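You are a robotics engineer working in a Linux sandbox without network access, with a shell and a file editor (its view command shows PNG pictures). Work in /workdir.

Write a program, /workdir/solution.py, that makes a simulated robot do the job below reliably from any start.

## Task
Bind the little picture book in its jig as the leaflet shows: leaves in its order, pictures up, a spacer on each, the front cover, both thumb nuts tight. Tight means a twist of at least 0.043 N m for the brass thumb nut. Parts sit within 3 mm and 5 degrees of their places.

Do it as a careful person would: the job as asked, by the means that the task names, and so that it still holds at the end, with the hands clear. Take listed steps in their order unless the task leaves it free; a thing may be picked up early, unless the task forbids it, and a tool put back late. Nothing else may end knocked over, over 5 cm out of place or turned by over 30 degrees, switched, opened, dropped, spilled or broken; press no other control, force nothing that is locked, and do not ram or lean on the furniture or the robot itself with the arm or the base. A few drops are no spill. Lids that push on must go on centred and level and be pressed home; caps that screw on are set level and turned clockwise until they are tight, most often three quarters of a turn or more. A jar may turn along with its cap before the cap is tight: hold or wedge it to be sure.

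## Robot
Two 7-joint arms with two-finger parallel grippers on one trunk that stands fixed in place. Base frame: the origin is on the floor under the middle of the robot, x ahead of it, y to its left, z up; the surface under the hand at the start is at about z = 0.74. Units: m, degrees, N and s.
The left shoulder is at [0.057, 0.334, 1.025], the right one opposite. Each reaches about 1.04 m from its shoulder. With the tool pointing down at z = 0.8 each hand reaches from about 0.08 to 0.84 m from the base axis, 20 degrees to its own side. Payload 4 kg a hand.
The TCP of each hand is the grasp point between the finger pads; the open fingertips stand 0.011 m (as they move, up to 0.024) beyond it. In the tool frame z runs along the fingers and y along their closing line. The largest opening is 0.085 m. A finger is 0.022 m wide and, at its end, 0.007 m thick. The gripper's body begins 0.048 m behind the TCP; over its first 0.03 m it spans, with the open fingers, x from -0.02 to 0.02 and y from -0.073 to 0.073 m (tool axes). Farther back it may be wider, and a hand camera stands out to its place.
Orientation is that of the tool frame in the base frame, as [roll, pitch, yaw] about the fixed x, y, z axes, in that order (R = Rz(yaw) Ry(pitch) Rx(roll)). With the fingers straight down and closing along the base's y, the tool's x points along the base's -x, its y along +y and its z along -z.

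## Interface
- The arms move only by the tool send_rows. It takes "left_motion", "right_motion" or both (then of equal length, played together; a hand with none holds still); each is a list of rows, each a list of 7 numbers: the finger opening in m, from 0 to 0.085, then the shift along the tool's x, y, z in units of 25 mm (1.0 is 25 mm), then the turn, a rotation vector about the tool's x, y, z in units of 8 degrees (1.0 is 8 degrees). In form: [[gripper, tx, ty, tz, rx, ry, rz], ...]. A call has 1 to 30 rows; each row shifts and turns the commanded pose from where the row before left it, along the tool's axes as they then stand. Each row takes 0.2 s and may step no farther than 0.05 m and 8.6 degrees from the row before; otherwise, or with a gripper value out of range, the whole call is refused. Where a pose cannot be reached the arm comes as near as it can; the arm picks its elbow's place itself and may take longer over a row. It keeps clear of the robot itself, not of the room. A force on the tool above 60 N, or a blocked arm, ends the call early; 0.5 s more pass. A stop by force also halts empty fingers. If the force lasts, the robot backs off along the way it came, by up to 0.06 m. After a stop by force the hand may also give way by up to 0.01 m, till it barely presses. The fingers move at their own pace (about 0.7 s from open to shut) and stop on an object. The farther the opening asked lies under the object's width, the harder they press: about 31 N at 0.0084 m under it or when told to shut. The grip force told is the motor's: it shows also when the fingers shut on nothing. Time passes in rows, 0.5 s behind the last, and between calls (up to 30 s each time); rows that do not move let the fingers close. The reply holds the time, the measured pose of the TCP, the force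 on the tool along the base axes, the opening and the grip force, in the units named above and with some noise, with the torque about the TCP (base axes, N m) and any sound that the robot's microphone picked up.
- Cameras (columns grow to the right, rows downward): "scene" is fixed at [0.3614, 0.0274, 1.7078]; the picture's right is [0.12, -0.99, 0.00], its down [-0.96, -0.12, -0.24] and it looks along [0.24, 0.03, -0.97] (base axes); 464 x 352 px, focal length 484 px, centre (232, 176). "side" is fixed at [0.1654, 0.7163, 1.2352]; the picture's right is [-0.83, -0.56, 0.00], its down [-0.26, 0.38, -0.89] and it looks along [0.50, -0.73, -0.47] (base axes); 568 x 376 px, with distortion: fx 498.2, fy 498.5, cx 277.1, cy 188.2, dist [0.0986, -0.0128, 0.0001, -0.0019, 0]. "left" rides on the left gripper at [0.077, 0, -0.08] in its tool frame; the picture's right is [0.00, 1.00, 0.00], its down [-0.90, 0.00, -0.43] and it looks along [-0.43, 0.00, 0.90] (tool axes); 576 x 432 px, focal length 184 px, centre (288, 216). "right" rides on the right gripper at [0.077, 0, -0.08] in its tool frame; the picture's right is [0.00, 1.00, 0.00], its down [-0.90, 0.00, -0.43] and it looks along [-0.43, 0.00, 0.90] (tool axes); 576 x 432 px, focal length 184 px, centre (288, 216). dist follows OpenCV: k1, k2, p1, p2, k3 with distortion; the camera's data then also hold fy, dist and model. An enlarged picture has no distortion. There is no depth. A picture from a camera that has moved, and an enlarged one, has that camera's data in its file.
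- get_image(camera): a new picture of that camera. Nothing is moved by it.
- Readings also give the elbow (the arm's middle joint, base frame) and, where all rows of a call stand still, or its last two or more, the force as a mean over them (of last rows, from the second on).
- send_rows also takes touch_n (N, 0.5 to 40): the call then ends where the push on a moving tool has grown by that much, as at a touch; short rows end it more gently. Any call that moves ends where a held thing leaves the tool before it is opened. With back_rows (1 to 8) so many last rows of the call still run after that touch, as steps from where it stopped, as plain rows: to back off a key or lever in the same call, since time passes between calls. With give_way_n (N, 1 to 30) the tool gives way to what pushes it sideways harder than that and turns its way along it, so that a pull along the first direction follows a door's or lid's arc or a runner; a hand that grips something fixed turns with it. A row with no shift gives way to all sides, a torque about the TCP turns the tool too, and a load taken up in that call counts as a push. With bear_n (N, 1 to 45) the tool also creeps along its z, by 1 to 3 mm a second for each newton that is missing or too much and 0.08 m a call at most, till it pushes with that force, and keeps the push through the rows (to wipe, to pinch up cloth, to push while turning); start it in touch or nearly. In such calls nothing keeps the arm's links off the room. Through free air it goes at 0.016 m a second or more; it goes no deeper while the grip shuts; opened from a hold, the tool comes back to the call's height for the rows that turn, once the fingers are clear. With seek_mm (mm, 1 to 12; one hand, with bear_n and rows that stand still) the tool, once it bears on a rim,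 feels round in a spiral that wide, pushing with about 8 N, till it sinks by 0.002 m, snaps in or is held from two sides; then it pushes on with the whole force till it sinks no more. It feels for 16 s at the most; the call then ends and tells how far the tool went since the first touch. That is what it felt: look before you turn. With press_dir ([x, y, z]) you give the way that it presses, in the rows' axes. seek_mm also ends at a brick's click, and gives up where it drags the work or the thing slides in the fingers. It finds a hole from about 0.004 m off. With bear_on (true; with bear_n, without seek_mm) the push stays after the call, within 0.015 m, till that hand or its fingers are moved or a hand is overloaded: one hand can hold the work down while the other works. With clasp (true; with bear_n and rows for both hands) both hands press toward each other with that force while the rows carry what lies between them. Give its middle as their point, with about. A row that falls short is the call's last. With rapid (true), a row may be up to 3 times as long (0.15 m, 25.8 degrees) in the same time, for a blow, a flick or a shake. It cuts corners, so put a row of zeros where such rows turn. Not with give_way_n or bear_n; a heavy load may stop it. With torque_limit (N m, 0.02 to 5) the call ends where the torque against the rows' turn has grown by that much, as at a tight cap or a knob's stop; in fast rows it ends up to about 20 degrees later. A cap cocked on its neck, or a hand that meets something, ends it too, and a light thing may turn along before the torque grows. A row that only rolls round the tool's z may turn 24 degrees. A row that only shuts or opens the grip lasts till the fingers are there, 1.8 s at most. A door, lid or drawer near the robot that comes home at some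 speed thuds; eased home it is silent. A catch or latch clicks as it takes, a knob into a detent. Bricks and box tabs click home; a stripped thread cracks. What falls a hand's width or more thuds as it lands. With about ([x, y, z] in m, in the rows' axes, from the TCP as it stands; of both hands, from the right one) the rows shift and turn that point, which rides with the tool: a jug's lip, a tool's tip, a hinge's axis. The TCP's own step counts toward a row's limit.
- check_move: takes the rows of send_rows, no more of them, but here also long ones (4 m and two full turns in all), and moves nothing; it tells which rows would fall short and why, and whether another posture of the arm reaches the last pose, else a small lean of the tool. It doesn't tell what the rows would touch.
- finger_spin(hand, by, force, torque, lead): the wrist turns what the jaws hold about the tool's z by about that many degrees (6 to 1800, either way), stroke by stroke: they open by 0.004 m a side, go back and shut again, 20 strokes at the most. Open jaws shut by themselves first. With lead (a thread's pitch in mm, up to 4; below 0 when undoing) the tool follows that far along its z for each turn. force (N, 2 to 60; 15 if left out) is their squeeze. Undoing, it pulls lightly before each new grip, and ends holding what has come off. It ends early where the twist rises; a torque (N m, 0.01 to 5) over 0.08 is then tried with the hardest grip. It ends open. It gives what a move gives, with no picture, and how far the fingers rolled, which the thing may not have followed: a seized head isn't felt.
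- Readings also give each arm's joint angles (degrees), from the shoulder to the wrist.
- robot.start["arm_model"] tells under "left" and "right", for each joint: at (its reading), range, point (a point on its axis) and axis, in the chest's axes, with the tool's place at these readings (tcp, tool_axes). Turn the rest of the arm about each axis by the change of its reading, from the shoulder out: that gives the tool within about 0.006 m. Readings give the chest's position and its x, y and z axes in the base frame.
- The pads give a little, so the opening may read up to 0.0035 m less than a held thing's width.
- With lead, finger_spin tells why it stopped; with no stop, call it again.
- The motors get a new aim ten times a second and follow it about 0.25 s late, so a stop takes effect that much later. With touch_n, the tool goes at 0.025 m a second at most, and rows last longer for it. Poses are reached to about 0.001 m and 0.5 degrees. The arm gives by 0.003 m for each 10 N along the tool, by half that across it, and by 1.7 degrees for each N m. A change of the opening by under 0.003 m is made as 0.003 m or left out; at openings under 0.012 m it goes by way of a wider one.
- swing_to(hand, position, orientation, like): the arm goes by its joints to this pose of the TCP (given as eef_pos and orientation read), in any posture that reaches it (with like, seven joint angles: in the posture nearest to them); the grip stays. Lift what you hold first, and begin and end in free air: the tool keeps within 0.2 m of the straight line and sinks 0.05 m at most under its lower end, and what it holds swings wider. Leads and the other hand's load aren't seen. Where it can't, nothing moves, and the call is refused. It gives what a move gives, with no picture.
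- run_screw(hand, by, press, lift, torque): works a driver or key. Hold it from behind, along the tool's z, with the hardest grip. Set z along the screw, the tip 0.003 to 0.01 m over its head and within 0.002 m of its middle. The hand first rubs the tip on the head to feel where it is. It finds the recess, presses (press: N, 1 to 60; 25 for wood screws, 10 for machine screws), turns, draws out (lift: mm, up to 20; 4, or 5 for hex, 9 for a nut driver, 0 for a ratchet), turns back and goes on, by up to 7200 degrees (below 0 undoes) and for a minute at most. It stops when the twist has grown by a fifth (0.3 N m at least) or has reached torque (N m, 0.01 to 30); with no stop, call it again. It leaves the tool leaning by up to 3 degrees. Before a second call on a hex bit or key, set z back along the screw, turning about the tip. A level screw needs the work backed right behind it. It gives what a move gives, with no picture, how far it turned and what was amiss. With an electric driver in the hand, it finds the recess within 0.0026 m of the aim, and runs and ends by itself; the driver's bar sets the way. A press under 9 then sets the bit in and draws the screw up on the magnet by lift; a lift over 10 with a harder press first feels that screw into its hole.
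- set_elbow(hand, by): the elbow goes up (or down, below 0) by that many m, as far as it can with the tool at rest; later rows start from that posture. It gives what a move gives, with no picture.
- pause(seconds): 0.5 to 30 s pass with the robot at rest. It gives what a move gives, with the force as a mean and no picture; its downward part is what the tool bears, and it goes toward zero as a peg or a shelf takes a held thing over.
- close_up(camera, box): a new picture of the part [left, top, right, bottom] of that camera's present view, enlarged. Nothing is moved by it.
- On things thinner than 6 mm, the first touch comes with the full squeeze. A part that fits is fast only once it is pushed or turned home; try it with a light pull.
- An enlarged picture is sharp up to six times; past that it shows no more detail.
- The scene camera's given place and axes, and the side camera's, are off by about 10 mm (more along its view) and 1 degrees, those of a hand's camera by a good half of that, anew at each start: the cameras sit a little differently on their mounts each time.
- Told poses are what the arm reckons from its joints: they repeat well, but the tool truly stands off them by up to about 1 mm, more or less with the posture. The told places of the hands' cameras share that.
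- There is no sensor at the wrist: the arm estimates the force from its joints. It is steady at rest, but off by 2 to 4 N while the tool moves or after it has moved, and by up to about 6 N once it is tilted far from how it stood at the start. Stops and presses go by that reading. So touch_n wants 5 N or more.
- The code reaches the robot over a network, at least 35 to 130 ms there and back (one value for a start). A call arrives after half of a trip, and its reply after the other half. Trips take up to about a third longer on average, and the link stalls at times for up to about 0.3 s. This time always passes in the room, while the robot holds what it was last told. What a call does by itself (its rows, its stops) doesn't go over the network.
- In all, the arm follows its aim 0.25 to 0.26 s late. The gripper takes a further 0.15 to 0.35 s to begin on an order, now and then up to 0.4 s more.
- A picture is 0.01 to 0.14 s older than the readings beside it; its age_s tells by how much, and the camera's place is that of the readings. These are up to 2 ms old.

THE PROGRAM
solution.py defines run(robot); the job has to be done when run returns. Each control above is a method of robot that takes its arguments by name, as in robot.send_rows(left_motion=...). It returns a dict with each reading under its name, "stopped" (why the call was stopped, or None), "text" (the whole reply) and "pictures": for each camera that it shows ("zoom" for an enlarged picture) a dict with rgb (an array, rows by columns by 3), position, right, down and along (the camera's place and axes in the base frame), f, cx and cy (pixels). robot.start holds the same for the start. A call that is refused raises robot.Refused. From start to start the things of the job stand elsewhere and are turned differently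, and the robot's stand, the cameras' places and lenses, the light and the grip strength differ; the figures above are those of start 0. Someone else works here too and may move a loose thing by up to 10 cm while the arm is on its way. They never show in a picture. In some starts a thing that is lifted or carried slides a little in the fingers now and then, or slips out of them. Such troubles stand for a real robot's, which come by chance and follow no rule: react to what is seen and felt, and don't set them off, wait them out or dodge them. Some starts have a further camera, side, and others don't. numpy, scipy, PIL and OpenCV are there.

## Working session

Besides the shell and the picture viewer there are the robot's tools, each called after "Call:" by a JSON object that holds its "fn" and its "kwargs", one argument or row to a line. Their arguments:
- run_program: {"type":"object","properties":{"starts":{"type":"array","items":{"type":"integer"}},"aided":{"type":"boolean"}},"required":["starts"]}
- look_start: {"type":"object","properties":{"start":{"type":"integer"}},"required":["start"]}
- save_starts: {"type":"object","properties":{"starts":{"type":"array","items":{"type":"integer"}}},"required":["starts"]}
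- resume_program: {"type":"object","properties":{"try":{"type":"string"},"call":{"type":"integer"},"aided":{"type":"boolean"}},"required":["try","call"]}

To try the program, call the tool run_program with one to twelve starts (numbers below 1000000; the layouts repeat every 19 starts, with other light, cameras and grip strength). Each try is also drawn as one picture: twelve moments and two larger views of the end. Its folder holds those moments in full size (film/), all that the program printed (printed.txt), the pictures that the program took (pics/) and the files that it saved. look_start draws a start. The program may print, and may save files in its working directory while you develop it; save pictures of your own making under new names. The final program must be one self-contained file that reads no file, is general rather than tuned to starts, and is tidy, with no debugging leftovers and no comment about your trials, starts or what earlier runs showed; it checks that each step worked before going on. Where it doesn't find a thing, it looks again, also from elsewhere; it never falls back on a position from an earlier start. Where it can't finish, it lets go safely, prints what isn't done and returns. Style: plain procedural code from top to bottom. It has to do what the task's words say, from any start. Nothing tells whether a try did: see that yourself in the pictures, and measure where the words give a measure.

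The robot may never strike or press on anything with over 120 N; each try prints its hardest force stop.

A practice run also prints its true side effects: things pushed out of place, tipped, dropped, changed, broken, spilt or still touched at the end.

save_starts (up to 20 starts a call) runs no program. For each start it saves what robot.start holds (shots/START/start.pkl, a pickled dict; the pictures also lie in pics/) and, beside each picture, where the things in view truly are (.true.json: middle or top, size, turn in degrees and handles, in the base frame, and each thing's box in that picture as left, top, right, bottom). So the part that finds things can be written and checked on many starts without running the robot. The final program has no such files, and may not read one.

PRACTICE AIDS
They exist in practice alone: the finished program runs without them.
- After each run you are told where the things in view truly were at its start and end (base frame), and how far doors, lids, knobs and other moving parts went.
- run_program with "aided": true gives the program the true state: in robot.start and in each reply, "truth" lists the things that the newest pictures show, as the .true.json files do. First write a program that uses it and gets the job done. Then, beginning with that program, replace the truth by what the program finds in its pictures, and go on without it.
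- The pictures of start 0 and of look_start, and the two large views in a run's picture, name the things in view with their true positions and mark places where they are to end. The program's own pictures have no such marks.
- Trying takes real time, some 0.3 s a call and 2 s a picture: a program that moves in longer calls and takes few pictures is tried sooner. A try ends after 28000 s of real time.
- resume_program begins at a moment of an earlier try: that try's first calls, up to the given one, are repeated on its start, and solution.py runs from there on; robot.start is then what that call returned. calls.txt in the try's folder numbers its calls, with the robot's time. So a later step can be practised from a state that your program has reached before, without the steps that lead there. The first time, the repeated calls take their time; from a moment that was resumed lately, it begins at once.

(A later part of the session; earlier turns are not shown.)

```bash
cd /workdir && cat src/p3.py
```

```text
def survey():
    """Find the jig and the parts, read the leaflet and calibrate both cameras; gives the order of the leaves."""
    S.jig = search("jig")[0]
    S.leaflet = leaflet_behind(S.jig)
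    order = read_leaflet()
    for hand in HANDS:
        visit(hand, pose(downward(MID_HEADING[hand]), (0.55, middle("jig", S.jig)[1] + 0.12 * SIDE[hand], TABLE + 0.24)))
        leaves = [(kind, T) for kind in LEAVES for T in spot(hand, kind)] or [("blue", search("blue")[0])]
        calibrate(hand, *min(leaves, key=lambda leaf: norm(middle(*leaf) - S.shoulder[hand])))
    S.jig = level(search("jig")[0])
    S.known = {kind: spot("right", kind) for kind in LEAVES + ("cover",)}
    S.known["spacer"] = spot("right", "spacer", 4)
    S.known["nut"] = spot("right", "nut", 2)
    return order


# ---------------------------------------------------------------- holding things

def take(hand, kind, T, grip, width):
    """Lower the open fingers around a part, shut them on it and lift it."""
    aim = steer(hand, T @ shift(z=0.014) @ grip, 0.008)
    if creep(hand, pose(p=-0.014 * T[:3, 2]) @ aim) > 0.0015:
        move(hand, shift(z=0.001) @ tool(hand))
    overlap = bounds(kind)[1, 2] * MM - apply(inv(T), fingertips(tool(hand), width))[:, 2].min()
    if overlap < (0.006 if kind == "nut" else 0.001):
        raise Setback(f"the fingers cannot get down beside the {NAMES[kind]}")
    set_jaw(hand, width - 0.004)
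    if abs(opening(hand) - width) > 0.002:
        raise Setback(f"the fingers missed the {NAMES[kind]}")
    held = inv(tool(hand)) @ T
    held[1, 3] = inv(grip)[1, 3]
    S.held = SimpleNamespace(hand=hand, kind=kind, pose=held, width=width)
    move(hand, shift(z=0.02) @ S.aim[hand], 0.008)


def gripping():
    return S.held is not None and abs(opening(S.held.hand) - S.held.width) < 0.002


def in_hand():
    """Where the held part is now."""
    hand, kind = S.held.hand, S.held.kind
    if not gripping():
        raise Setback(f"the {NAMES[kind]} has left the fingers")
    view = look(hand, corners(kind, tool(hand) @ S.held.pose, 12))
    view.blockers += posts()
    guess = view.tool @ S.held.pose
    if kind == "nut":
        result = fit(kind, guess, (3, 3, 0.2, 0.1, 0.1, 0.1), [view], (4, 2.5, 1.5, 0.8, 0.6))
    else:
        result = fit(kind, guess, (4, 1, 3, 3, 6, 2), [view], (4, 2.5, 1.5, 0.8, 0.6))
        if result.quality < 0.75:
            wider = fit(kind, guess, (10, 2, 6, 10, 20, 3), [view], (12, 9, 6, 4, 2.5, 1.5, 0.8, 0.6))
            result = max(result, wider, key=lambda result: result.quality)
    if result.quality < 0.5:
        raise Setback(f"the {NAMES[kind]} cannot be made out in the fingers")
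    S.held.pose = inv(view.tool) @ result.pose
    return result.pose


def release(hand):
    set_jaw(hand, opening(hand) + 0.01)
    S.held = None
    move(hand, raised(hand, S.aim[hand], CLEAR + 0.005), 0.01)


def put_back():
    """Lay the held part down where it came from, as level as the arm can."""
    hand, kind = S.held.hand, S.held.kind
    turns = {"nut": range(0, 360, 30), "spacer": (0, 180)}.get(kind, [0])
    options = []
    for turn, tip in product(turns, range(-40, 41, 5)):
        goal = S.home @ pose(rot("z", turn)) @ inv(S.held.pose) @ pose(rot("y", tip))
        goal = pose(p=middle(kind, S.home) - middle(kind, goal @ S.held.pose)) @ goal
        goal = shift(z=S.home[2, 3] - corners(kind, goal @ S.held.pose)[:, 2].min()) @ goal
        options.append((strain(hand, [goal]) + 3 * abs(tip), goal))
    goal = min(options, key=lambda option: option[0])[1]
    travel(hand, shift(z=0.015) @ goal)
    creep(hand, shift(z=-0.0005) @ goal)
    release(hand)


def let_go():
    """After a setback: put down what is still held, open the fingers and lift them clear."""
    for hand in HANDS:
        try:
            if gripping() and S.held.hand == hand:
                put_back()
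        except Setback as trouble:
            print(f"Setback: {trouble}")
        if S.held and S.held.hand == hand:
            S.last_seen, S.held = middle(S.held.kind, tool(hand) @ S.held.pose), None
        if fingertips(tool(hand), opening(hand))[:, 2].min() < CLEAR:
            set_jaw(hand, max(S.jaw[hand], opening(hand) + 0.006 * (S.reading[hand + "_gripper_force"] > 3)))
            follow(hand, path(hand, S.aim[hand], drawn_in(hand, raised(hand, S.aim[hand], CLEAR + 0.005)), 0.01))


def next_part(kind):
    """The place where the next part of a kind was seen at the start, if it was."""
    S.home = S.known[kind].pop(0) if S.known[kind] else None
    S.last_seen = None if S.home is None else middle(kind, S.home)
    return S.home


def find_part(kind, taken=()):
    """Find a part that is not where it was thought to be, passing over those that still wait or are in place."""
    others = [middle(kind, T) for T in (*S.known[kind], *taken)]

    def wanted(T):
        return all(norm((middle(kind, T) - other)[:2]) > 0.012 for other in others)

    try:
        found = search(kind, S.last_seen, wanted, len(others) + 1)
    except Setback:
        if not S.known[kind]:
            raise
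        return next_part(kind)
    if S.last_seen is not None:
        found.sort(key=lambda T: norm(middle(kind, T) - S.last_seen))
    T = examine(kind, found[0])
    S.last_seen = middle(kind, T)
    return T


# ---------------------------------------------------------------- leaves, spacers and the cover

def holds(kind):
    """Places to hold a flat part, as x, y and turn in its frame; only the first serves for threading it."""
    if kind == "spacer":
        return [(0, 0, 0), (0, 0, 90), (0, 14, 90), (0, -14, 90)]
    return [(-24, 0, 0), (-47, 0, 0), (-70, 0, 0), (-92, 0, 0)]


def flat_grip(kind, hold, heading, lean):
    """The tool's pose in the frame of a flat part that it holds by two opposite edges."""
    x, y, turn = hold
    angle = np.radians(abs(lean)) + 1e-6
    depth = 2.5 + 0.4 * PAD * np.sin(angle)
    height = depth + bounds(kind)[1, 2] / 2
    behind = -height * np.tan(angle)
    ahead = min(height / np.tan(angle), 2 * PAD / np.cos(angle) + behind)
    way = 1 if lean >= 0 else -1
    corner = np.array([-way * (ahead + behind) / 2, 0, -depth])
    tcp = corner - downward(0, lean) @ (-way * PAD, 0, fingertip(2 * (SPACER_HALF if turn else HALF) * MM))
    return pose(rot("z", heading + turn), (x * MM, y * MM, 0)) @ pose(downward(0, lean), tcp * MM)


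def plan_flat(kind, T, hold):
    """The hand and grip that reach both the part and where it is to go, as upright as can be.

    Where the jig is far off, the part is threaded with a slight tilt, which its holes allow.
    Where it cannot go straight to the posts, it goes back to its rest first; the tilt is then None.
    """
    turns = (0, 180) if kind == "spacer" else [0]
    stages = [[0], (-3, 3), (-5, 5), (-7, 7)] if hold == holds(kind)[0] else []
    for tilts in stages + ([[None]] if S.home is not None else []):
        options = []
        for turn, heading, lean in product(turns, (0, 180), range(-12, 31, 2)):
            grip = flat_grip(kind, hold, heading, lean)
            start = T @ pose(rot("z", turn))
            for hand, tilt in product(HANDS, tilts):
                end = S.home if tilt is None else S.jig @ pose(rot("x", tilt))
                stops = [shift(z=z) @ P @ grip for P in (end, start) for z in (0.045, 0)]
                cost = strain(hand, stops) + abs(lean) * (1 if lean > 0 else 2)
                options.append((cost, hand, start, grip, tilt))
        best = min(options, key=lambda option: option[0])
        if np.isfinite(best[0]):
            return best[1:]
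    raise Setback(f"the {NAMES[kind]} is out of reach")


def on_rest(T):
    return slant(T) < 2.5 and abs(T[2, 3] - REST) < 0.003


def pick_flat(kind, T, hold):
    """Pick up a flat part; gives the tilt at which to thread it."""
    hand, T, grip, tilt = plan_flat(kind, T, hold)
    width = 2 * (SPACER_HALF if hold[2] else HALF) * MM
    use(hand)
    S.jaw[hand] = width + 0.007
    travel(hand, shift(z=0.045) @ T @ grip)
    view = look(hand, corners(kind, T, 14))
    view.blockers += posts()
    result = fit(kind, T, (10, 10, 5, 1, 1, 8), [view])
    if result.quality < 0.6:
        raise Setback(f"the {NAMES[kind]} is not where it was")
    if S.home is None or on_rest(result.pose):
        S.home = result.pose
    take(hand, kind, result.pose, grip, width)
    in_hand()
    return tilt


def thread_flat(layer, tilt):
    """Lower the held part over the posts and let it drop onto the stack; gives where it then lies."""
    hand, kind = S.held.hand, S.held.kind

    def over(height, x=0.0, y=0.0):
        place = np.array([x, y, POST_TOP + height + abs(tilt) / 3]) * MM
        return S.jig @ pose(rot("x", tilt), place) @ inv(S.held.pose)

    def threaded():
        holes = apply(inv(S.jig) @ in_hand(), grid([0], (-HOLE_Y, HOLE_Y), [0]) * MM) / MM
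        return holes[:, 2].max() < POST_TOP - 2 and norm(holes[:, :2] - [[0, -HOLE_Y], [0, HOLE_Y]], axis=1).max() < 2.5

    for x, y in ((0, 0), (0, 0), (0.7, 0), (-0.7, 0), (0, 0.7), (0, -0.7)):
        travel(hand, over(9))
        measure_jig(hand, (in_hand(), *(bounds(kind) + [[-1.5], [1.5]])))
        if stretch(hand, over(0)) > REACH + 0.002 or -over(0)[2, 2] < np.cos(np.radians(40)):
            raise Setback(f"the {NAMES[kind]} has turned too far in the fingers")
        aim = steer(hand, over(2.5, x, y), 0.0065)
        drop = apply(inv(S.jig), fingertips(tool(hand), opening(hand)))[:, 2].min() - (layer + 1) * MM
        creep(hand, shift(z=-min(drop, (POST_TOP + 2 - layer) * MM)) @ aim)
        if threaded():
            break
    else:
        raise Setback(f"the {NAMES[kind]} does not go on the posts")
    release(hand)
    S.last_seen = middle(kind, S.jig)
    S.height = max(S.height, layer + bounds(kind)[1, 2])
    measure_jig(hand)
    return in_stack(hand, kind, layer)


def in_stack(hand, kind, layer):
    """The pose of a part if it is seen to lie flat in its place in the stack, else None."""
    place = S.jig @ shift(z=layer * MM)
    view = look(hand, corners(kind, place, 12))
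    view.blockers += posts()
    result = fit(kind, place, (2, 2, 8, 5, 5, 3), [view])
    return result.pose if result.quality > 0.65 and seated(kind, result.pose, layer) else None


def seated(kind, T, layer):
    if kind == "spacer" and T[:3, 0] @ S.jig[:3, 0] < 0:
        T = T @ pose(rot("z", 180))
    off = (corners(kind, inv(S.jig) @ T) - corners(kind, shift(z=layer * MM))) / MM
    return abs(off[:, 2]).max() < 2 and norm(off.mean(0)[:2]) < 2.8 and norm(off[:, :2], axis=1).max() < 5


def add_flat(kind, layer):
    """Bring one flat part into the stack, whatever befalls it on the way."""
    T, tries = next_part(kind), 0
    for _ in range(12):
        try:
            if T is None:
                find_jig()
                T = in_stack(visit(*vantage(middle(kind, S.jig))), kind, layer)
                T = find_part(kind) if T is None else T
            if seated(kind, T, layer):
                return
            hold = holds(kind)[0 if T is S.home else tries % 4]
            tries += T is not S.home
            tilt = pick_flat(kind, T, hold)
            tries = 0
            if tilt is None:
                put_back()
                T = S.home
            else:
                T = thread_flat(layer, tilt)
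        except Setback as trouble:
            print(f"Setback: {trouble}")
            let_go()
            T = None
    raise Setback(f"the {NAMES[kind]} could not be put in its place")


# ---------------------------------------------------------------- thumb nuts

def post_tip(y):
    return pose(p=apply(S.jig, (0, y * MM, POST_TOP * MM)))


def nut_grip(heading, lean):
    """The tool's pose in the frame of an upright nut, with the fingertips just above its lower rim."""
    corner = np.array([0.15 * lean - PAD, 0, 2.5])
    tcp = corner - downward(0, lean) @ (-PAD, 0, fingertip(2 * NUT_R * MM))
    return pose(rot("z", heading)) @ pose(downward(0, lean), tcp * MM)


def plan_nut(y, T=None):
    """The hand, heading and lean for turning a nut on this post, and the heading for picking it up at T."""
    for lean in (0, *range(6, 31, 3)):
        options = []
        for hand in HANDS:
            sweep = (-STROKE / 2, 0, STROKE / 2) if lean else (-65, 0, 65)
            cost, heading = min((strain(hand, [shift(z=z) @ post_tip(y) @ nut_grip(heading + turn, lean)
                                               for turn in sweep for z in (0.014, -0.008)]), heading)
                                for heading in range(-90, 91, 10))
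            picks = [(0, heading)] if T is None else sorted(
                (strain(hand, [shift(z=z) @ T @ nut_grip(pick, lean) for z in (0.035, 0)]), pick)
                for pick in range(-135, 136, 45))
            options.append((cost + picks[0][0] / 4, hand, heading, [pick for cost, pick in picks if np.isfinite(cost)]))
        cost, hand, heading, picks = min(options)
        if np.isfinite(cost):
            return hand, heading, lean, picks
    raise Setback("a thumb nut or its post is out of reach")


def stroke(hand, nut, degrees):
    """Turn the hand clockwise about the nut's axis."""
    steps = np.linspace(0, degrees, int(np.ceil(abs(degrees) / 6)) + 1)[1:]
    start = inv(nut) @ S.aim[hand]
    stopped = follow(hand, [nut @ pose(rot("z", -step)) @ start for step in steps])
    if stopped:
        raise Setback(f"the {hand} hand was stopped: {stopped}")


def start_nut(y, T, tries):
    """Pick up a nut, set it level on a post and give it its first turn."""
    hand, heading, lean, picks = plan_nut(y, T)
    grip = nut_grip(picks[tries % len(picks)], lean)
    use(hand)
    S.jaw[hand] = 0.026
    travel(hand, shift(z=0.035) @ T @ grip)
    result = fit("nut", T, (10, 10, 0.3, 0.1, 0.1, 0.1), [look(hand, corners("nut", T, 14))], (8, 6, 4, 2.5, 1.5, 0.8))
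    if result.quality < 0.6:
        raise Setback("the thumb nut is not where it was")
    if S.home is None or T[2, 3] < TABLE + 0.002:
        S.home = result.pose
    take(hand, "nut", result.pose, grip, 2 * NUT_R * MM)
    in_hand()
    as_picked = S.held.pose
    first = heading + STROKE / 2
    turn = pose(rot("z", first - heading_of(hand, S.aim[hand]) + yaw_of(S.aim[hand] @ as_picked)))
    for aside in ((0, 0), (0, 0), (0.8, 0), (-0.8, 0), (0, 0.8), (0, -0.8)):
        travel(hand, pose(p=rot("z", first) @ (-0.012, 0, 0.014)) @ post_tip(y) @ turn @ inv(S.held.pose))
        nut = in_hand()
        if norm((S.held.pose - as_picked)[:3, 3]) > 0.001:
            raise Setback("the thumb nut has slid in the fingers")
        body = (nut, *bounds("nut"))
        measure_jig(hand, body)
        view = look(hand, corners("nut", post_tip(y), 10))
        view.blockers += [body, (post_tip(-y), (-9, -9, -9), (9, 9, 9))]
        seen = fit("posts", S.jig, (0.7, 0.7, 0.1, 0.1, 0.1, 0.1), [view], (1.5, 0.8, 0.6))
        offset = (seen.pose - S.jig)[:2, 3] / 2 * (seen.quality > 0.7) + np.array(aside) * MM
        tip = shift(*offset) @ post_tip(y)
        aim = steer(hand, shift(z=0.002) @ tip @ turn @ inv(S.held.pose), 0.008)
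        creep(hand, shift(z=-0.008) @ aim, 0.001)
        nut = pose(p=(tool(hand) @ S.held.pose)[:3, 3])
        if not gripping():
            raise Setback("the thumb nut has left the fingers")
        if -0.0035 < nut[2, 3] - tip[2, 3] < -0.0007:
            break
    else:
        raise Setback("the thumb nut does not go on the post")
    S.aim[hand] = shift(z=-0.0005) @ S.aim[hand]
    stroke(hand, nut, STROKE)
    set_jaw(hand, 0.024)
    S.held = None
    return hand, heading, lean, nut


def nut_on_post(hand, nut, heading, lean):
    """Measure a nut on its post from both ends of a stroke; the open hand ends at the stroke's start."""
    views = []
    for turn in (-STROKE / 2, STROKE / 2):
        stroke(hand, nut, heading_of(hand, S.aim[hand]) - heading - turn)
        views.append(look(hand, corners("nut", nut, 10)))
    result = fit("nut", nut, (3, 3, 3, 0.1, 0.1, 0.1), views, (4, 2.5, 1.5, 0.8, 0.6))
    if result.quality < 0.5:
        raise Setback("the thumb nut is not on its post")
    return pose(p=result.pose[:3, 3])


def tighten(hand, heading, lean, nut):
    """Run a started nut down onto the cover, till the wrist twice in a row feels that it is tight."""
    seat, felt = S.jig[2, 3] + (4 * LEAF + COVER) * MM, 0
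    for _ in range(16):
        nut = nut_on_post(hand, nut, heading, lean)
        gap = (nut[2, 3] - seat) / MM
        nut[2, 3] = max(nut[2, 3], seat)
        if felt >= 2:
            if gap > 1.6:
                raise Setback("the thumb nut jams above the cover")
            return
        if lean and not felt:
            for count in range(int(np.clip(gap / PITCH * 360 / STROKE, 2, 5))):
                if count:
                    stroke(hand, nut, -STROKE)
                move(hand, nut @ nut_grip(heading + STROKE / 2, lean))
                set_jaw(hand, 0.01)
                stroke(hand, nut, STROKE)
                set_jaw(hand, 0.024)
                nut[2, 3] = max(nut[2, 3] - PITCH * MM * STROKE / 360, seat)
            if gap > 2:
                continue
        stroke(hand, nut, heading_of(hand, S.aim[hand]) - heading)
        move(hand, nut @ nut_grip(heading, lean))
        S.reading = S.robot.finger_spin(hand=hand, by=12 if lean else 720, force=18, torque=TIGHT, lead=PITCH)
        S.aim[hand] = tool(hand)
        set_jaw(hand, 0.024)
        held_back = "twist" in (S.reading["stopped"] or "")
        felt = 0 if not held_back else felt + 1 if S.reading["fingers rolled"] < 6 else 1
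    raise Setback("the thumb nut does not get tight")


def add_nut(y, taken):
    """Screw a nut tight on one post, whatever befalls it on the way."""
    T = next_part("nut")
    if T is not None:
        T[2, 3] = TABLE
    for tries in range(8):
        try:
            if T is None:
                find_jig()
                T = pose(p=find_part("nut", [post_tip(other) for other in taken])[:3, 3])
            if norm((T - post_tip(y))[:2, 3]) < 0.003:
                hand, heading, lean, _ = plan_nut(y)
                use(hand)
                S.jaw[hand] = 0.026
                travel(hand, shift(z=0.02) @ T @ nut_grip(heading, lean))
                creep(hand, T @ nut_grip(heading, lean))
            else:
                hand, heading, lean, T = start_nut(y, T, tries)
            S.last_seen = T[:3, 3]
            tighten(hand, heading, lean, T)
            move(hand, raised(hand, S.aim[hand], CLEAR + 0.01), 0.01)
            return
        except Setback as trouble:
            print(f"Setback: {trouble}")
            let_go()
            T = None
    raise Setback("a thumb nut could not be screwed on")


# ---------------------------------------------------------------- the job

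def prepare():
    for hand in HANDS:
        unfold(hand)
    for _ in range(3):
        try:
            return survey()
        except Setback as trouble:
            print(f"Setback: {trouble}")
    raise Setback("the work place could not be surveyed")


def run(robot):
    set_up(robot)
    left = ["the leaves and spacers", "the front cover", "the thumb nuts"]
    try:
        for count, colour in enumerate(prepare()):
            add_flat(colour, count * LEAF)
            add_flat("spacer", count * LEAF + STUB)
        left.pop(0)
        add_flat("cover", len(LEAVES) * LEAF)
        left.pop(0)
        add_nut(-HOLE_Y, [])
        add_nut(HOLE_Y, [-HOLE_Y])
        print("The book is bound and both thumb nuts are tight.")
    except (Setback, robot.Refused) as trouble:
        print(f"Not finished: {', '.join(left)} ({trouble}).")
        let_go()
    for hand in HANDS:
        try:
            use(hand)
        except Setback as trouble:
            print(f"A hand is not parked: {trouble}")
```

```bash
cd /workdir && cat src/dbg.py; cat mk.sh; cat off.py; ls; ls runs
```

```text
# ======== debugging tail
import pickle, time, os, builtins
np.set_printoptions(precision=2,suppress=True,linewidth=200)
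def _show(W): return '(%.1f %.1f %.1f|%.1f %.1f %.1f)'%(*(W[:3,3]*1e3),*Rotation.from_matrix(W[:3,:3]).as_euler('xyz',degrees=True))
_lf=open('log.txt','w',buffering=1)
def log(*a): builtins.print('%6.1f #%d'%(S.reading['time_s'],S.robot._n if isinstance(S.robot._n,int) else 0),*a,file=_lf)
def print(*a): log('PRINT',*a); builtins.print('#%d'%S.robot._n,*[str(x)[:130] for x in a])
_fit=fit; _cnt=[0]; SAVE=True
def _draw(view,kind,r,txt):
    im=np.clip(view.image,0,255).astype(np.uint8)[:,:,::-1].copy()
    m=find_edges(view,r.pose,kind,.6*MM)
    if len(m):
        e=misfit(view,r.pose,m); uv=pixels(view,apply(inv(view.camera)@r.pose,m[:,:3]))
        for (u,v),x,g,sc in zip(uv,e,m[:,6],m[:,7]): cv2.circle(im,(int(u*16),int(v*16)),14,(0,255,0) if g and abs(x)<max(.4*MM,1/sc) else (0,0,255),-1,cv2.LINE_AA,4)
    cv2.putText(im,txt,(4,425),0,.45,(0,255,255),1); return im
def _pack(view): return {**{k:v for k,v in vars(view).items() if k not in('image','raw')},'png':cv2.imencode('.jpg',np.clip(view.raw,0,255).astype(np.uint8),[1,97,cv2.IMWRITE_JPEG_SAMPLING_FACTOR,cv2.IMWRITE_JPEG_SAMPLING_FACTOR_444])[1],'gain':S.lens[view.hand].gain}
import sys
def fit(kind,guess,slack,views,*a,**k):
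    r=_fit(kind,guess,slack,views,*a,**k); _cnt[0]+=1
    log('fit%03d'%_cnt[0],sys._getframe(1).f_code.co_name,kind,'q %.2f n %d'%(r.quality,len(r.edges)),_show(r.pose),'d',_show(inv(guess)@r.pose),*(['jig:',_show(inv(S.jig)@r.pose)] if hasattr(S,'jig') and norm((S.jig-r.pose)[:2,3])<.03 and kind!='jig' else []))
    if SAVE:
        os.makedirs('fits',exist_ok=True); cv2.imwrite('fits/%03d.jpg'%_cnt[0],_draw(views[-1],kind,r,'%s %.2f'%(kind,r.quality)))
        pickle.dump(([_pack(v) for v in views],kind,guess,slack,a,r.pose),open('fits/%03d.pkl'%_cnt[0],'wb'))
    return r
_look=look; _last=[None]; _cp=camera_pose
def camera_pose(p):
    _last[0]=p['rgb']; return _cp(p)
def look(hand,*a,**k):
    v=_look(hand,*a,**k); v.raw=_last[0]; v.hand=hand; v.n=S.robot._n
    if not a and SAVE: os.makedirs('fits',exist_ok=True); pickle.dump(_pack(v),open('fits/wide%03d.pkl'%v.n,'wb')); log('wide%03d'%v.n)
    return v
_follow=follow; VERB=True
def follow(hand,poses,**o):
    s=_follow(hand,poses,**o); r=S.reading
    if VERB: log('  mv',hand[0],len(poses),_show(tool(hand)),'err',(tool(hand)-poses[-1])[:3,3]*1e3,'F',r[hand+'_ft_force'],'w',r[hand+'_grip_width'],r[hand+'_gripper_force'],o or '',(s or '')[:90])
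    return s
def truth(name=''):
    t=S.robot.get_image(camera='scene').get('truth') or []
    return [(x['name'],x['centre'],x['yaw'],x['tilt']) for x in t if name in x['name']]
def save_state(name='state'):
    pickle.dump({k:v for k,v in vars(S).items() if k not in('robot','reading')},open('%s.pkl'%name,'wb')); log('STATE',name)
def load_state(robot,path):
    vars(S).update(pickle.load(open('/workdir/runs/'+path+'.pkl','rb'))); S.robot=robot; S.reading=robot.start
    for h in HANDS: S.aim[h]=tool(h)
def side(p,r=.05,cam='side'):
    pic=S.robot.get_image(camera=cam); log('   TRUTH',[(x['name'][:10],x['centre'],x['yaw'],x['tilt']) for x in pic.get('truth') or [] if norm(np.subtract(x['centre'],p))<.075])
    pic=pic['pictures'][cam]; q=apply(inv(camera_pose(pic)),p); u,v=pic['cx']+pic['f']*q[0]/q[2],pic['cy']+pic['f']*q[1]/q[2]; w=pic['f']*r/q[2]
    z=S.robot.close_up(camera=cam,box=[int(u-w*1.5),int(v-w),int(u+w*1.5),int(v+w)])['pictures']['zoom']
    _cnt[0]+=1; os.makedirs('fits',exist_ok=True); cv2.imwrite('fits/%03d_side.jpg'%_cnt[0],z['rgb'][:,:,::-1])
def _wrap(name,before=None,after=None):
    f=globals()[name]
    def g(*a,**k):
        if before: before(*a)
        r=f(*a,**k)
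        if after: after(r,*a)
        return r
    globals()[name]=g
_step=[0]
def _st(*a): save_state('s%d'%_step[0]); log('STEP',*a); _step[0]+=1
_wrap('add_flat',_st); _wrap('add_nut',_st)
_wrap('let_go',lambda: save_state('e%d'%S.robot._n))
_wrap('plan_flat',None,lambda r,*a: log('PLAN',a[0],a[2],r[0],_show(r[2]),r[3]))
_wrap('plan_nut',None,lambda r,*a: log('PLAN nut',r))
_wrap('nut_on_post',lambda *a: None,lambda r,*a: log('NUT gap %.2f'%((r[2,3]-S.jig[2,3])/MM-22)))
_sj=set_jaw
def set_jaw(hand,w):
    if 'fingers rolled' in S.reading: log('SPIN',S.reading['fingers rolled'],S.reading['strokes'],S.reading['stopped'])
    _sj(hand,w)
#!/bin/sh
cd /workdir; cat src/p1.py src/p2.py src/p3.py src/dbg.py $1 > solution.py; python3 -m pyflakes solution.py 2>/dev/null; python3 -c "import ast;ast.parse(open('solution.py').read())"
# offline helpers: load the program's sources and replay saved views
import pickle, json, glob, sys, os
import numpy as np, cv2
from types import SimpleNamespace
exec(''.join(open('/workdir/src/%s.py'%n).read() for n in ('p1','p2','p3')))
np.set_printoptions(precision=2,suppress=True,linewidth=200)
def show(W): return '(%.1f %.1f %.1f|%.1f %.1f %.1f)'%(*(W[:3,3]*1e3),*Rotation.from_matrix(W[:3,:3]).as_euler('xyz',degrees=True))
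def unpack(v):
    v=dict(v); rgb=cv2.imdecode(v.pop('png'),1); view=SimpleNamespace(**v); view.raw=rgb
    view.image=cv2.GaussianBlur((rgb*view.gain).astype(np.float32),(0,0),0.7); return view
def loadfit(run,k):
    views,kind,guess,slack,a,res=pickle.load(open('/workdir/runs/%s/fits/%03d.pkl'%(run,k),'rb'))
    return [unpack(v) for v in views],kind,guess,slack,a,res
def loadwide(run,n): return unpack(pickle.load(open('/workdir/runs/%s/fits/wide%03d.pkl'%(run,n),'rb')))
def loadstate(path): vars(S).update(pickle.load(open('/workdir/runs/'+path+'.pkl','rb')))
def draw(view,kind,T,txt=''):
    im=np.clip(view.image,0,255).astype(np.uint8)[:,:,::-1].copy()
    m=find_edges(view,T,kind,.6*MM)
    if len(m):
        e=misfit(view,T,m); uv=pixels(view,apply(inv(view.camera)@T,m[:,:3]))
        for (u,v),x,g,sc in zip(uv,e,m[:,6],m[:,7]): cv2.circle(im,(int(u*16),int(v*16)),14,(0,255,0) if g and abs(x)<max(.4*MM,1/sc) else (0,0,255),-1,cv2.LINE_AA,4)
    cv2.putText(im,txt,(4,425),0,.45,(0,255,255),1); return im
D13.pkl
X13.pkl
dims.py
e1.py
e2.py
lib0.py
mk.sh
mont.py
off.py
ortho0.py
pics
plan_test.py
runs
shots
solution.py
src
src_old
start0
t1.py
t2.py
t3.py
v
002_start0
003_start13
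004_start13
005_start13
006_start13
007_start0
008_start0
008_start15
009_start0
010_start0
010_start15
011_start0
011_start15
012_start0
013_start0
014_start0
015_start0
016_start0
017_start0
018_start0
019_start0
019_start13
019_start15
019_start3
```

```bash
cd /workdir && ls runs/019_start0 && awk '/STATE s9/{f=1} f' runs/019_start0/log.txt | cut -c1-220 | head -150
```

```text
calls.txt
e456.pkl
e496.pkl
e537.pkl
e578.pkl
e619.pkl
e660.pkl
e701.pkl
e853.pkl
e855.pkl
film
film.png
fits
log.txt
pics
printed.txt
s0.pkl
s1.pkl
s2.pkl
s3.pkl
s4.pkl
s5.pkl
s6.pkl
s7.pkl
s8.pkl
s9.pkl
solution.py
 304.6 #309 STATE s9
 304.6 #309 STEP -20.0 []
 304.6 #309 PLAN nut ('left', -50, 0, [-45, -90, 0, -135, 45, 90])
 307.4 #310   mv l 10 (483.5 -136.4 824.7|-179.8 -0.1 -45.0) err [ 0.19  0.24 -0.94] F [-0.5, 2.4, 0.3] w 0.0259 0.1  
 308.2 #311   mv l 1 (483.7 -136.9 802.2|-179.9 -0.1 -45.1) err [ 0.39 -0.26  0.27] F [-1.4, 1.4, 1.1] w 0.0259 0.1  
 308.2 #312 fit144 start_nut nut q 1.00 n 72 (482.9 -136.0 740.0|0.0 -0.0 0.0) d (-0.4 0.7 0.0|-0.0 -0.0 -0.0)
 309.0 #313   mv l 1 (482.2 -136.2 789.0|-179.9 0.0 -45.1) err [-0.75 -0.21  0.05] F [0.2, 0.4, 0.3] w 0.0259 0.1  
 310.2 #314   mv l 3 (482.4 -135.7 780.4|180.0 0.0 -45.1) err [-0.55  0.29 -0.55] F [-2.4, 2.2, 2.6] w 0.0259 0.0  
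 311.8 #315   mv l 5 (483.4 -136.0 767.3|-179.9 0.0 -45.1) err [-0.04  0.25 -0.15] F [-0.6, 1.5, 1.3] w 0.0259 0.0 {'touch_n': 6} 
 313.3 #316   mv l 2 (483.3 -136.0 767.2|-179.9 0.0 -45.1) err [-0.13  0.23 -0.23] F [-0.5, 1.4, 1.3] w 0.0141 19.2  
 314.5 #317   mv l 3 (482.8 -136.4 787.9|-179.9 0.0 -45.1) err [-0.62 -0.19  0.49] F [-0.2, 1.5, -0.1] w 0.0141 19.0  
 314.5 #318 fit145 in_hand nut q 1.00 n 26 (482.9 -135.8 760.8|0.1 -0.1 -0.0) d (0.2 -0.2 -0.0|-0.0 -0.0 0.0)
 316.0 #319   mv l 2 (483.3 -136.0 828.9|-179.9 -0.3 -45.1) err [-0.06  0.23 -0.3 ] F [-0.9, 1.1, 0.7] w 0.0141 17.3  
 318.8 #320   mv l 11 (667.7 87.2 831.2|179.9 0.3 -1.9) err [-0.36 -0.32 -0.55] F [-0.9, 0.5, 0.3] w 0.0141 16.8  
 318.8 #321 fit146 in_hand nut q 0.92 n 24 (667.6 87.7 803.7|0.3 0.1 43.2) d (0.3 -0.2 -0.0|0.0 -0.0 0.0) jig: (0.5 -7.5 42.4|0.3 0.1 -46.9)
 318.8 #322 fit147 measure_jig jig q 0.99 n 116 (659.5 87.7 761.2|0.0 -0.0 90.1) d (0.6 0.6 -0.0|0.0 -0.0 0.1)
 318.8 #323 fit148 start_nut posts q 0.97 n 36 (659.6 87.6 761.2|0.0 -0.0 90.1) d (-0.2 -0.1 -0.0|0.0 -0.0 -0.0) jig: (-0.2 -0.1 -0.0|0.0 -0.0 -0.0)
 320.0 #324   mv l 1 (679.4 87.7 828.3|-179.9 0.1 -1.9) err [0.18 0.17 0.58] F [0.9, 1.3, -0.7] w 0.0141 17.0  
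 321.2 #325   mv l 3 (679.3 87.6 818.9|-179.9 0.2 -2.0) err [ 0.08  0.07 -0.82] F [-0.2, 1.5, 2.1] w 0.0141 16.7  
 323.7 #326   mv l 8 (679.8 87.3 816.6|-179.9 0.2 -1.9) err [ 0.65 -0.16  4.15] F [-1.1, 2.1, 2.8] w 0.0141 17.5 {'touch_n': 6} stopped in row 8 (left hand): the force on the tool changed by as much as was asked; the c
 327.4 #327   mv l 16 (679.4 87.6 816.4|-179.8 0.1 -98.0) err [-0.49 -0.1   0.3 ] F [-2.2, -0.8, 0.6] w 0.0141 17.1  
 329.0 #328   mv l 2 (679.4 87.6 816.4|-179.8 0.1 -98.0) err [-0.44 -0.09  0.27] F [-2.4, -0.1, 0.6] w 0.0241 0.1  
 329.8 #329   mv l 1 (679.4 87.6 816.5|-179.8 0.1 -98.0) err [-0.39 -0.08  0.34] F [-2.5, -0.2, 0.6] w 0.0241 0.1  
 333.8 #331   mv l 17 (679.2 87.4 815.7|180.0 0.1 -1.9) err [-0.64  0.23 -0.49] F [-2.1, 0.9, -0.1] w 0.0241 0.1  
 333.8 #332 fit149 nut_on_post nut q 0.78 n 112 (679.8 88.1 788.7|0.0 -0.0 -0.0) d (-0.2 0.7 -0.7|0.0 -0.0 -0.0) jig: (0.4 -20.3 27.4|0.0 -0.0 -90.1)
 333.8 #332 NUT gap 5.45
 336.3 #333   mv l 9 (678.5 88.3 815.7|-179.8 0.1 -50.1) err [-0.6   0.76 -0.44] F [-0.6, -0.6, 0.8] w 0.0241 0.0  
 337.0 #334   mv l 1 (679.6 88.4 815.5|-179.8 0.1 -50.0) err [-0.22  0.27 -0.11] F [-0.6, 0.0, 0.3] w 0.0241 0.0  
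 395.8 #335 SPIN 720.0 6 None
 397.3 #336   mv l 2 (679.9 87.3 814.4|-179.4 0.5 -49.7) err [0.  0.  0.1] F [-1.8, 0.8, -0.3] w 0.0244 0.0  
 399.6 #337   mv l 9 (679.3 87.2 814.7|-179.5 0.5 -98.2) err [ 0.05 -0.32  0.39] F [-1.3, 3.3, -1.1] w 0.0248 0.0  
 403.7 #339   mv l 17 (680.1 87.8 814.8|-179.4 0.6 -2.0) err [-0.42  0.16  0.45] F [-1.4, 2.1, 0.0] w 0.0248 0.0  
 403.7 #340 fit150 nut_on_post nut q 0.58 n 86 (680.8 88.3 787.4|-0.0 -0.0 0.0) d (1.0 0.1 -1.2|-0.0 -0.0 0.0) jig: (0.5 -21.3 26.2|-0.0 -0.0 -90.1)
 403.7 #340 NUT gap 4.21
 406.0 #341   mv l 8 (679.3 88.1 814.1|-179.1 0.6 -50.0) err [-0.83  0.02 -0.29] F [-1.8, 0.3, -0.3] w 0.0248 0.1  
 406.7 #342   mv l 1 (680.3 88.0 814.6|179.9 0.1 -49.9) err [-0.47 -0.26  0.22] F [-0.9, 0.4, 0.1] w 0.0248 0.0  
 464.4 #343 SPIN 720.0 6 None
 465.4 #344   mv l 2 (679.0 87.1 813.4|-179.9 0.5 -50.3) err [0. 0. 0.] F [-2.1, 1.2, 1.1] w 0.0248 0.0  
 467.6 #345   mv l 8 (677.9 88.7 813.1|179.9 0.6 -98.2) err [-0.82 -0.09 -0.3 ] F [-1.5, 1.7, 0.2] w 0.0248 0.2  
 471.6 #347   mv l 17 (680.1 85.5 814.0|180.0 0.6 -2.0) err [-0.38 -0.58  0.63] F [-1.4, 1.6, 1.3] w 0.0248 0.1  
 471.6 #348 fit151 nut_on_post nut q 0.76 n 109 (679.8 87.2 785.3|0.0 -0.0 0.0) d (-1.0 -1.0 -2.2|0.0 -0.0 0.0) jig: (-0.5 -20.3 24.0|0.0 -0.0 -90.1)
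 471.6 #348 NUT gap 2.04
 473.9 #349   mv l 8 (679.1 85.7 813.6|179.9 0.8 -50.2) err [-0.23 -0.25  0.17] F [-1.5, 1.0, 0.8] w 0.0248 0.1  
 474.6 #350   mv l 1 (679.9 86.7 812.1|-180.0 0.1 -50.1) err [ 0.1  -0.53 -0.11] F [-0.7, 1.7, 1.5] w 0.0248 0.0  
 529.4 #351 SPIN 616.0 6 the twist at the wrist rose to the torque asked for
 530.4 #352   mv l 2 (679.8 85.9 811.3|179.9 0.7 -75.9) err [0. 0. 0.] F [-3.2, 1.9, 0.1] w 0.0241 0.0  
 531.7 #353   mv l 4 (678.7 86.3 810.5|180.0 0.7 -97.9) err [-0.6  0.3 -0.8] F [-0.2, 1.0, 0.9] w 0.0241 0.1  
 535.6 #355   mv l 16 (680.8 87.0 811.6|179.7 0.6 -2.0) err [-0.26  0.2   0.38] F [-1.1, 0.5, 1.0] w 0.0241 0.1  
 535.6 #356 fit152 nut_on_post nut q 0.55 n 82 (680.0 87.6 784.4|-0.0 -0.0 -0.0) d (0.2 0.3 -0.9|-0.0 -0.0 -0.0) jig: (-0.2 -20.5 23.2|-0.0 -0.0 -90.1)
 535.6 #356 NUT gap 1.17
 538.1 #357   mv l 9 (679.7 86.4 811.3|180.0 0.7 -49.9) err [-0.44  0.09  0.04] F [-0.4, 1.9, 1.0] w 0.0241 0.0  
 538.8 #358   mv l 1 (679.3 87.8 810.9|-179.9 0.0 -49.8) err [-0.71  0.23 -0.44] F [-2.8, 1.7, 1.3] w 0.0241 0.0  
 550.3 #359 SPIN 2.0 2 the twist at the wrist rose to the torque asked for
 551.8 #360   mv l 2 (679.7 88.4 811.4|-179.7 0.1 -62.1) err [ 0.   0.  -0.1] F [-2.4, 1.5, -0.9] w 0.0248 0.0  
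 553.5 #361   mv l 6 (680.6 88.4 811.7|-179.5 0.1 -98.1) err [ 0.35 -0.02  0.21] F [-2.5, 1.6, -0.6] w 0.0248 0.2  
 557.5 #363   mv l 17 (679.2 87.9 811.6|-179.7 0.0 -1.9) err [0.07 0.15 0.09] F [-1.2, 1.5, -1.1] w 0.0248 0.0  
 557.5 #364 fit153 nut_on_post nut q 0.67 n 97 (680.8 87.1 784.2|-0.0 -0.0 0.0) d (0.7 -0.5 -0.2|-0.0 -0.0 0.0) jig: (-0.7 -21.3 23.0|-0.0 -0.0 -90.1)
 557.5 #364 NUT gap 1.01
 560.0 #365   mv l 9 (680.0 87.9 811.1|-179.5 0.0 -49.9) err [-0.16 -0.85 -0.42] F [-1.9, 2.2, 0.4] w 0.0248 0.0  
 560.8 #366   mv l 1 (680.8 86.0 811.2|179.8 -0.1 -49.8) err [ 0.05 -1.12  0.03] F [-1.2, 2.5, 0.2] w 0.0248 0.0  
 572.5 #367 SPIN 2.0 2 the twist at the wrist rose to the torque asked for
 574.0 #368   mv l 2 (680.5 86.6 811.3|-179.9 0.1 -62.2) err [ 0.  -0.1  0. ] F [-1.4, 0.3, -0.1] w 0.0248 0.1  
 575.8 #369   mv l 6 (680.6 86.5 811.2|-179.8 0.1 -97.8) err [ 0.3  -0.42 -0.1 ] F [-2.6, 1.0, -0.6] w 0.0248 0.2  
 579.6 #371   mv l 16 (680.1 86.3 811.7|179.8 0.1 -1.8) err [-0.94 -0.42  0.41] F [-1.1, 1.5, 0.2] w 0.0248 0.1  
 579.6 #372 fit154 nut_on_post nut q 0.67 n 97 (680.9 87.8 783.8|-0.0 -0.0 -0.0) d (0.1 0.7 -0.4|-0.0 -0.0 -0.0) jig: (0.0 -21.4 22.6|-0.0 -0.0 -90.1)
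 579.6 #372 NUT gap 0.56
 582.1 #373   mv l 9 (679.7 87.2 811.3|-179.9 0.0 -49.9) err [-0.4   0.19 -0.03] F [-2.3, 1.1, 0.6] w 0.0248 0.2  
 582.9 #374   mv l 1 (680.9 87.1 811.6|-179.9 0.0 -49.8) err [ 0.01 -0.69  0.87] F [-3.5, 1.4, 0.5] w 0.0248 0.1  
 594.4 #375 SPIN 2.0 2 the twist at the wrist rose to the torque asked for
 595.8 #376   mv l 2 (680.4 87.1 810.2|-179.8 0.1 -62.6) err [0. 0. 0.] F [-3.1, 1.4, -0.1] w 0.0248 0.0  
 597.6 #377   mv l 6 (680.8 87.6 810.1|-179.7 0.1 -97.7) err [ 0.71  0.09 -0.1 ] F [-0.6, 2.5, -0.4] w 0.0248 0.1  
 601.4 #379   mv l 16 (680.9 86.0 810.2|-179.9 0.2 -1.9) err [-0.34 -1.09  0.01] F [-1.4, 1.2, 1.7] w 0.0248 0.1  
 601.4 #380 fit155 nut_on_post nut q 0.68 n 98 (680.7 88.0 784.2|-0.0 -0.0 -0.0) d (-0.2 0.2 0.4|-0.0 -0.0 -0.0) jig: (0.3 -21.2 22.9|-0.0 -0.0 -90.1)
 601.4 #380 NUT gap 0.93
 603.9 #381   mv l 9 (680.7 87.4 810.2|-179.7 0.2 -50.1) err [0.44 0.44 0.01] F [0.1, 0.4, -0.2] w 0.0248 0.1  
 604.6 #382   mv l 1 (680.5 87.2 810.7|180.0 -0.2 -50.0) err [-0.21 -0.83 -0.39] F [-0.5, 1.4, -0.4] w 0.0248 0.2  
 616.1 #383 SPIN 2.0 2 the twist at the wrist rose to the torque asked for
 617.6 #384   mv l 2 (680.5 86.7 810.9|-179.8 -0.2 -62.3) err [ 0.   0.  -0.1] F [-0.7, 1.8, 1.8] w 0.0248 0.0  
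 619.4 #385   mv l 6 (680.2 87.5 810.3|-179.7 -0.2 -97.8) err [ 0.43  0.43 -0.69] F [-2.1, 0.9, 1.6] w 0.0248 0.0  
 623.2 #387   mv l 16 (682.1 87.0 811.6|-179.8 -0.2 -2.0) err [ 0.39 -0.23  0.68] F [-0.7, 2.0, -0.5] w 0.0248 0.1  
 623.2 #388 fit156 nut_on_post nut q 0.62 n 90 (680.7 88.1 784.0|-0.0 -0.0 -0.0) d (0.0 0.0 -0.2|-0.0 -0.0 -0.0) jig: (0.3 -21.3 22.8|-0.0 -0.0 -90.1)
 623.2 #388 NUT gap 0.77
 625.7 #389   mv l 9 (680.4 86.6 810.9|-179.6 -0.2 -49.9) err [-0.37 -0.14 -0.09] F [-1.6, 1.1, 0.4] w 0.0248 0.0  
 626.4 #390   mv l 1 (680.5 87.4 811.3|180.0 0.1 -49.8) err [-0.24 -0.67  0.37] F [-2.0, 0.6, -0.3] w 0.0248 0.0  
 638.2 #391 SPIN 2.0 2 the twist at the wrist rose to the torque asked for
 639.2 #392   mv l 2 (680.4 87.4 811.1|-179.9 0.1 -63.9) err [0. 0. 0.] F [0.5, 2.5, 1.5] w 0.0248 0.1  
 641.0 #393   mv l 6 (680.2 88.0 811.2|-179.8 0.1 -97.6) err [0.12 0.29 0.1 ] F [0.0, 0.8, 1.2] w 0.0248 0.0  
 644.8 #395   mv l 16 (680.6 86.4 811.0|180.0 0.2 -1.7) err [-0.54 -1.07 -0.11] F [-0.8, 1.5, 1.5] w 0.0248 0.1  
 644.8 #396 fit157 nut_on_post nut q 0.67 n 96 (680.8 87.8 784.2|-0.0 -0.0 -0.0) d (0.1 -0.3 0.2|-0.0 -0.0 -0.0) jig: (0.0 -21.4 22.9|-0.0 -0.0 -90.1)
 644.8 #396 NUT gap 0.95
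 647.3 #397   mv l 9 (681.1 86.6 811.5|-179.8 0.1 -50.1) err [ 0.42 -0.72  0.4 ] F [-1.9, 0.8, 0.5] w 0.0248 0.1  
 648.0 #398   mv l 1 (681.0 86.6 811.4|-179.8 0.1 -50.0) err [ 0.16 -1.2   0.29] F [-2.1, 0.9, 0.3] w 0.0248 0.0  
 659.5 #399 SPIN 2.0 2 the twist at the wrist rose to the torque asked for
 661.0 #400   mv l 2 (681.3 85.7 811.2|-179.7 0.1 -61.6) err [-0.1  0.   0. ] F [-1.5, 0.2, 0.5] w 0.0248 0.0  
 662.9 #401   mv l 7 (679.7 86.9 811.0|-179.7 0.1 -98.1) err [-0.34  1.12 -0.2 ] F [-0.9, 0.4, 0.5] w 0.0248 0.1  
 666.9 #403   mv l 17 (682.4 87.6 811.2|-179.7 0.2 -2.0) err [-0.42  0.43  0.02] F [-0.7, 1.1, 0.5] w 0.0248 0.0  
 666.9 #404 fit158 nut_on_post nut q 0.62 n 89 (681.0 88.3 784.1|-0.0 -0.0 0.0) d (0.2 0.5 -0.1|-0.0 -0.0 0.0) jig: (0.5 -21.6 22.9|-0.0 -0.0 -90.1)
 666.9 #404 NUT gap 0.86
 669.2 #405   mv l 8 (681.3 87.5 810.8|-179.6 0.3 -50.0) err [-0.12  1.24 -0.38] F [-1.0, 1.0, 1.9] w 0.0248 0.1  
 670.0 #406   mv l 1 (681.2 88.3 810.8|-179.9 -0.2 -49.9) err [ 0.16  0.04 -0.23] F [-2.3, 1.9, 1.4] w 0.0248 0.1  
 681.7 #407 SPIN 2.0 2 the twist at the wrist rose to the torque asked for
 683.2 #408   mv l 2 (680.4 87.9 811.2|-179.9 -0.0 -62.0) err [ 0.  -0.1  0. ] F [-1.0, 2.5, 0.2] w 0.0248 0.0  
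 685.0 #409   mv l 6 (680.3 88.8 811.1|-179.8 0.0 -97.7) err [-0.06  0.38 -0.1 ] F [-1.2, 1.1, 0.6] w 0.0248 0.0  
 688.8 #411   mv l 16 (681.1 87.4 811.3|-179.9 0.0 -1.9) err [ 0.19 -0.16  0.11] F [-2.2, 0.0, -0.8] w 0.0248 0.0  
 688.8 #412 fit159 nut_on_post nut q 0.59 n 85 (681.3 88.0 784.6|-0.0 -0.0 -0.0) d (0.2 -0.2 0.5|-0.0 -0.0 -0.0) jig: (0.3 -21.8 23.4|-0.0 -0.0 -90.1)
 688.8 #412 NUT gap 1.41
 691.3 #413   mv l 9 (681.4 86.9 811.2|-179.7 0.0 -50.1) err [ 0.72 -1.05 -0.  ] F [-1.2, 1.5, -0.1] w 0.0248 0.1  
 692.0 #414   mv l 1 (681.4 86.9 811.2|-179.7 -0.1 -50.0) err [ 0.14 -1.13 -0.37] F [-1.2, 1.3, -0.1] w 0.0248 0.1  
 703.8 #415 SPIN 2.0 2 the twist at the wrist rose to the torque asked for
 705.2 #416   mv l 2 (680.9 86.3 811.6|180.0 0.3 -61.7) err [0. 0. 0.] F [-2.6, 2.0, 0.7] w 0.0248 0.1  
 707.2 #417   mv l 7 (680.7 87.1 811.3|-179.9 0.3 -97.9) err [ 0.75  0.25 -0.3 ] F [-0.9, 2.6, 0.9] w 0.0248 0.0  
 711.0 #419   mv l 16 (682.1 86.8 811.5|179.7 0.3 -1.9) err [-0.44 -0.12 -0.07] F [-0.8, 1.7, 0.9] w 0.0248 0.0  
 711.0 #420 fit160 nut_on_post nut q 0.56 n 80 (681.2 88.1 784.7|-0.0 -0.0 -0.0) d (-0.0 0.1 0.1|-0.0 -0.0 -0.0) jig: (0.3 -21.7 23.5|-0.0 -0.0 -90.1)
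 711.0 #420 NUT gap 1.46
 713.5 #421   mv l 9 (681.3 86.3 811.3|-179.9 0.3 -50.2) err [ 0.1  -0.04 -0.26] F [-1.8, 2.6, -0.4] w 0.0248 0.1  
 714.3 #422   mv l 1 (680.4 87.8 811.4|179.9 0.1 -50.1) err [-0.82 -0.28 -0.23] F [-0.1, -0.7, -0.3] w 0.0248 0.0  
 726.1 #423 SPIN 2.0 2 the twist at the wrist rose to the torque asked for
 727.0 #424   mv l 2 (680.4 87.8 812.1|180.0 0.0 -62.1) err [0. 0. 0.] F [-1.5, 1.1, -0.9] w 0.0248 0.1  
 728.8 #425   mv l 6 (679.8 88.6 812.1|-179.9 0.0 -97.9) err [-0.59  0.27  0.  ] F [-2.6, 1.0, -1.3] w 0.0248 0.1  
 732.6 #427   mv l 16 (681.5 87.3 812.2|-179.9 0.1 -1.7) err [0.47 0.13 0.1 ] F [-1.2, -0.9, -0.7] w 0.0248 0.1  
 732.6 #428 fit161 nut_on_post nut q 0.67 n 96 (680.8 88.1 784.1|-0.0 -0.0 0.0) d (-0.4 0.0 -0.6|-0.0 -0.0 0.0) jig: (0.3 -21.3 22.9|-0.0 -0.0 -90.1)
 732.6 #428 NUT gap 0.86
 735.1 #429   mv l 9 (680.5 87.8 812.2|-179.7 0.1 -50.0) err [0.19 0.52 0.09] F [-0.4, 2.2, 0.9] w 0.0248 0.0  
 735.9 #430   mv l 1 (680.3 88.6 810.6|-179.8 0.1 -49.9) err [-0.5   0.51 -0.43] F [-1.0, 1.7, 1.2] w 0.0248 0.0  
 747.4 #431 SPIN 2.0 2 the twist at the wrist rose to the torque asked for
 748.8 #432   mv l 2 (680.5 87.7 811.9|180.0 0.2 -62.4) err [0. 0. 0.] F [-1.3, 2.3, 0.7] w 0.0248 0.1  
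 750.6 #433   mv l 6 (680.6 87.9 811.3|-179.9 0.2 -97.5) err [ 0.27 -0.05 -0.6 ] F [-1.8, 0.6, 1.5] w 0.0248 0.1  
 754.4 #435   mv l 16 (680.4 87.1 811.5|-179.9 0.4 -1.6) err [-0.6  -0.57 -0.34] F [-0.8, 0.2, 1.3] w 0.0248 0.1  
 754.4 #436 fit162 nut_on_post nut q 0.67 n 97 (681.0 88.1 784.1|-0.0 -0.0 -0.0) d (0.2 0.0 -0.0|-0.0 -0.0 -0.0) jig: (0.4 -21.5 22.9|-0.0 -0.0 -90.1)
 754.4 #436 NUT gap 0.85
 756.9 #437   mv l 9 (680.7 87.5 811.2|-179.9 0.2 -49.9) err [ 0.14 -0.31 -0.61] F [-0.4, 1.2, -0.8] w 0.0248 0.0  
 757.7 #438   mv l 1 (680.6 87.2 811.7|-179.9 0.1 -49.9) err [-0.38 -0.93  0.68] F [-1.0, 0.5, 0.1] w 0.0248 0.1  
 769.4 #439 SPIN 2.0 2 the twist at the wrist rose to the torque asked for
 770.4 #440   mv l 2 (680.6 87.2 810.7|180.0 0.1 -61.8) err [0.  0.  0.1] F [-0.5, 1.7, 0.0] w 0.0248 0.1  
 772.3 #441   mv l 7 (679.7 88.2 811.2|-179.9 0.1 -97.8) err [-0.42  0.6   0.59] F [-2.6, -0.5, 0.3] w 0.0248 0.1  
 776.2 #443   mv l 16 (681.3 87.6 810.4|179.7 0.1 -1.9) err [-0.23  0.31 -0.27] F [0.1, 2.2, -0.4] w 0.0248 0.0  
 776.2 #444 fit163 nut_on_post nut q 0.67 n 96 (681.1 87.9 784.0|-0.0 -0.0 0.0) d (0.2 -0.2 -0.0|-0.0 -0.0 0.0) jig: (0.2 -21.7 22.8|-0.0 -0.0 -90.1)
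 776.2 #444 NUT gap 0.81
 778.6 #445   mv l 9 (680.5 88.3 810.4|179.9 0.1 -49.8) err [-0.42  1.05 -0.24] F [-0.2, 1.9, -0.3] w 0.0248 0.1  
 779.4 #446   mv l 1 (680.6 88.5 810.5|179.9 0.1 -49.9) err [-0.53  0.55 -0.48] F [-1.0, 2.3, 0.0] w 0.0248 0.0  
 791.2 #447 SPIN 2.0 2 the twist at the wrist rose to the torque asked for
 792.6 #448   mv l 2 (680.1 88.1 810.6|-179.9 0.2 -61.8) err [0. 0. 0.] F [-1.7, 1.4, 0.4] w 0.0248 0.0  
 794.6 #449   mv l 7 (680.6 89.2 810.2|-179.9 0.2 -98.0) err [ 0.21  0.52 -0.4 ] F [-0.9, 1.2, -0.3] w 0.0248 0.1  
 798.6 #451   mv l 17 (680.3 86.0 811.2|180.0 0.3 -1.8) err [-0.13 -1.15  0.64] F [-0.5, 0.4, 1.3] w 0.0248 0.0  
 798.6 #452 fit164 nut_on_post nut q 0.65 n 93 (680.8 88.2 784.0|-0.0 -0.0 -0.0) d (-0.4 0.2 -0.0|-0.0 -0.0 -0.0) jig: (0.4 -21.3 22.8|-0.0 -0.0 -90.1)
 798.6 #452 NUT gap 0.79
 801.1 #453   mv l 9 (679.8 87.3 811.0|-179.8 0.2 -50.1) err [ 0.12 -0.39  0.38] F [-0.3, -0.1, 0.3] w 0.0248 0.0  
 801.9 #454   mv l 1 (681.0 87.3 810.9|179.9 -0.2 -50.0) err [ 0.22 -0.88 -0.06] F [-1.4, 0.6, 1.0] w 0.0248 0.0  
 813.7 #455 SPIN 2.0 2 the twist at the wrist rose to the torque asked for
 814.6 #456   mv l 2 (680.5 87.2 811.1|180.0 -0.1 -62.2) err [0. 0. 0.] F [-0.7, 0.6, -0.7] w 0.0248 0.0  
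```

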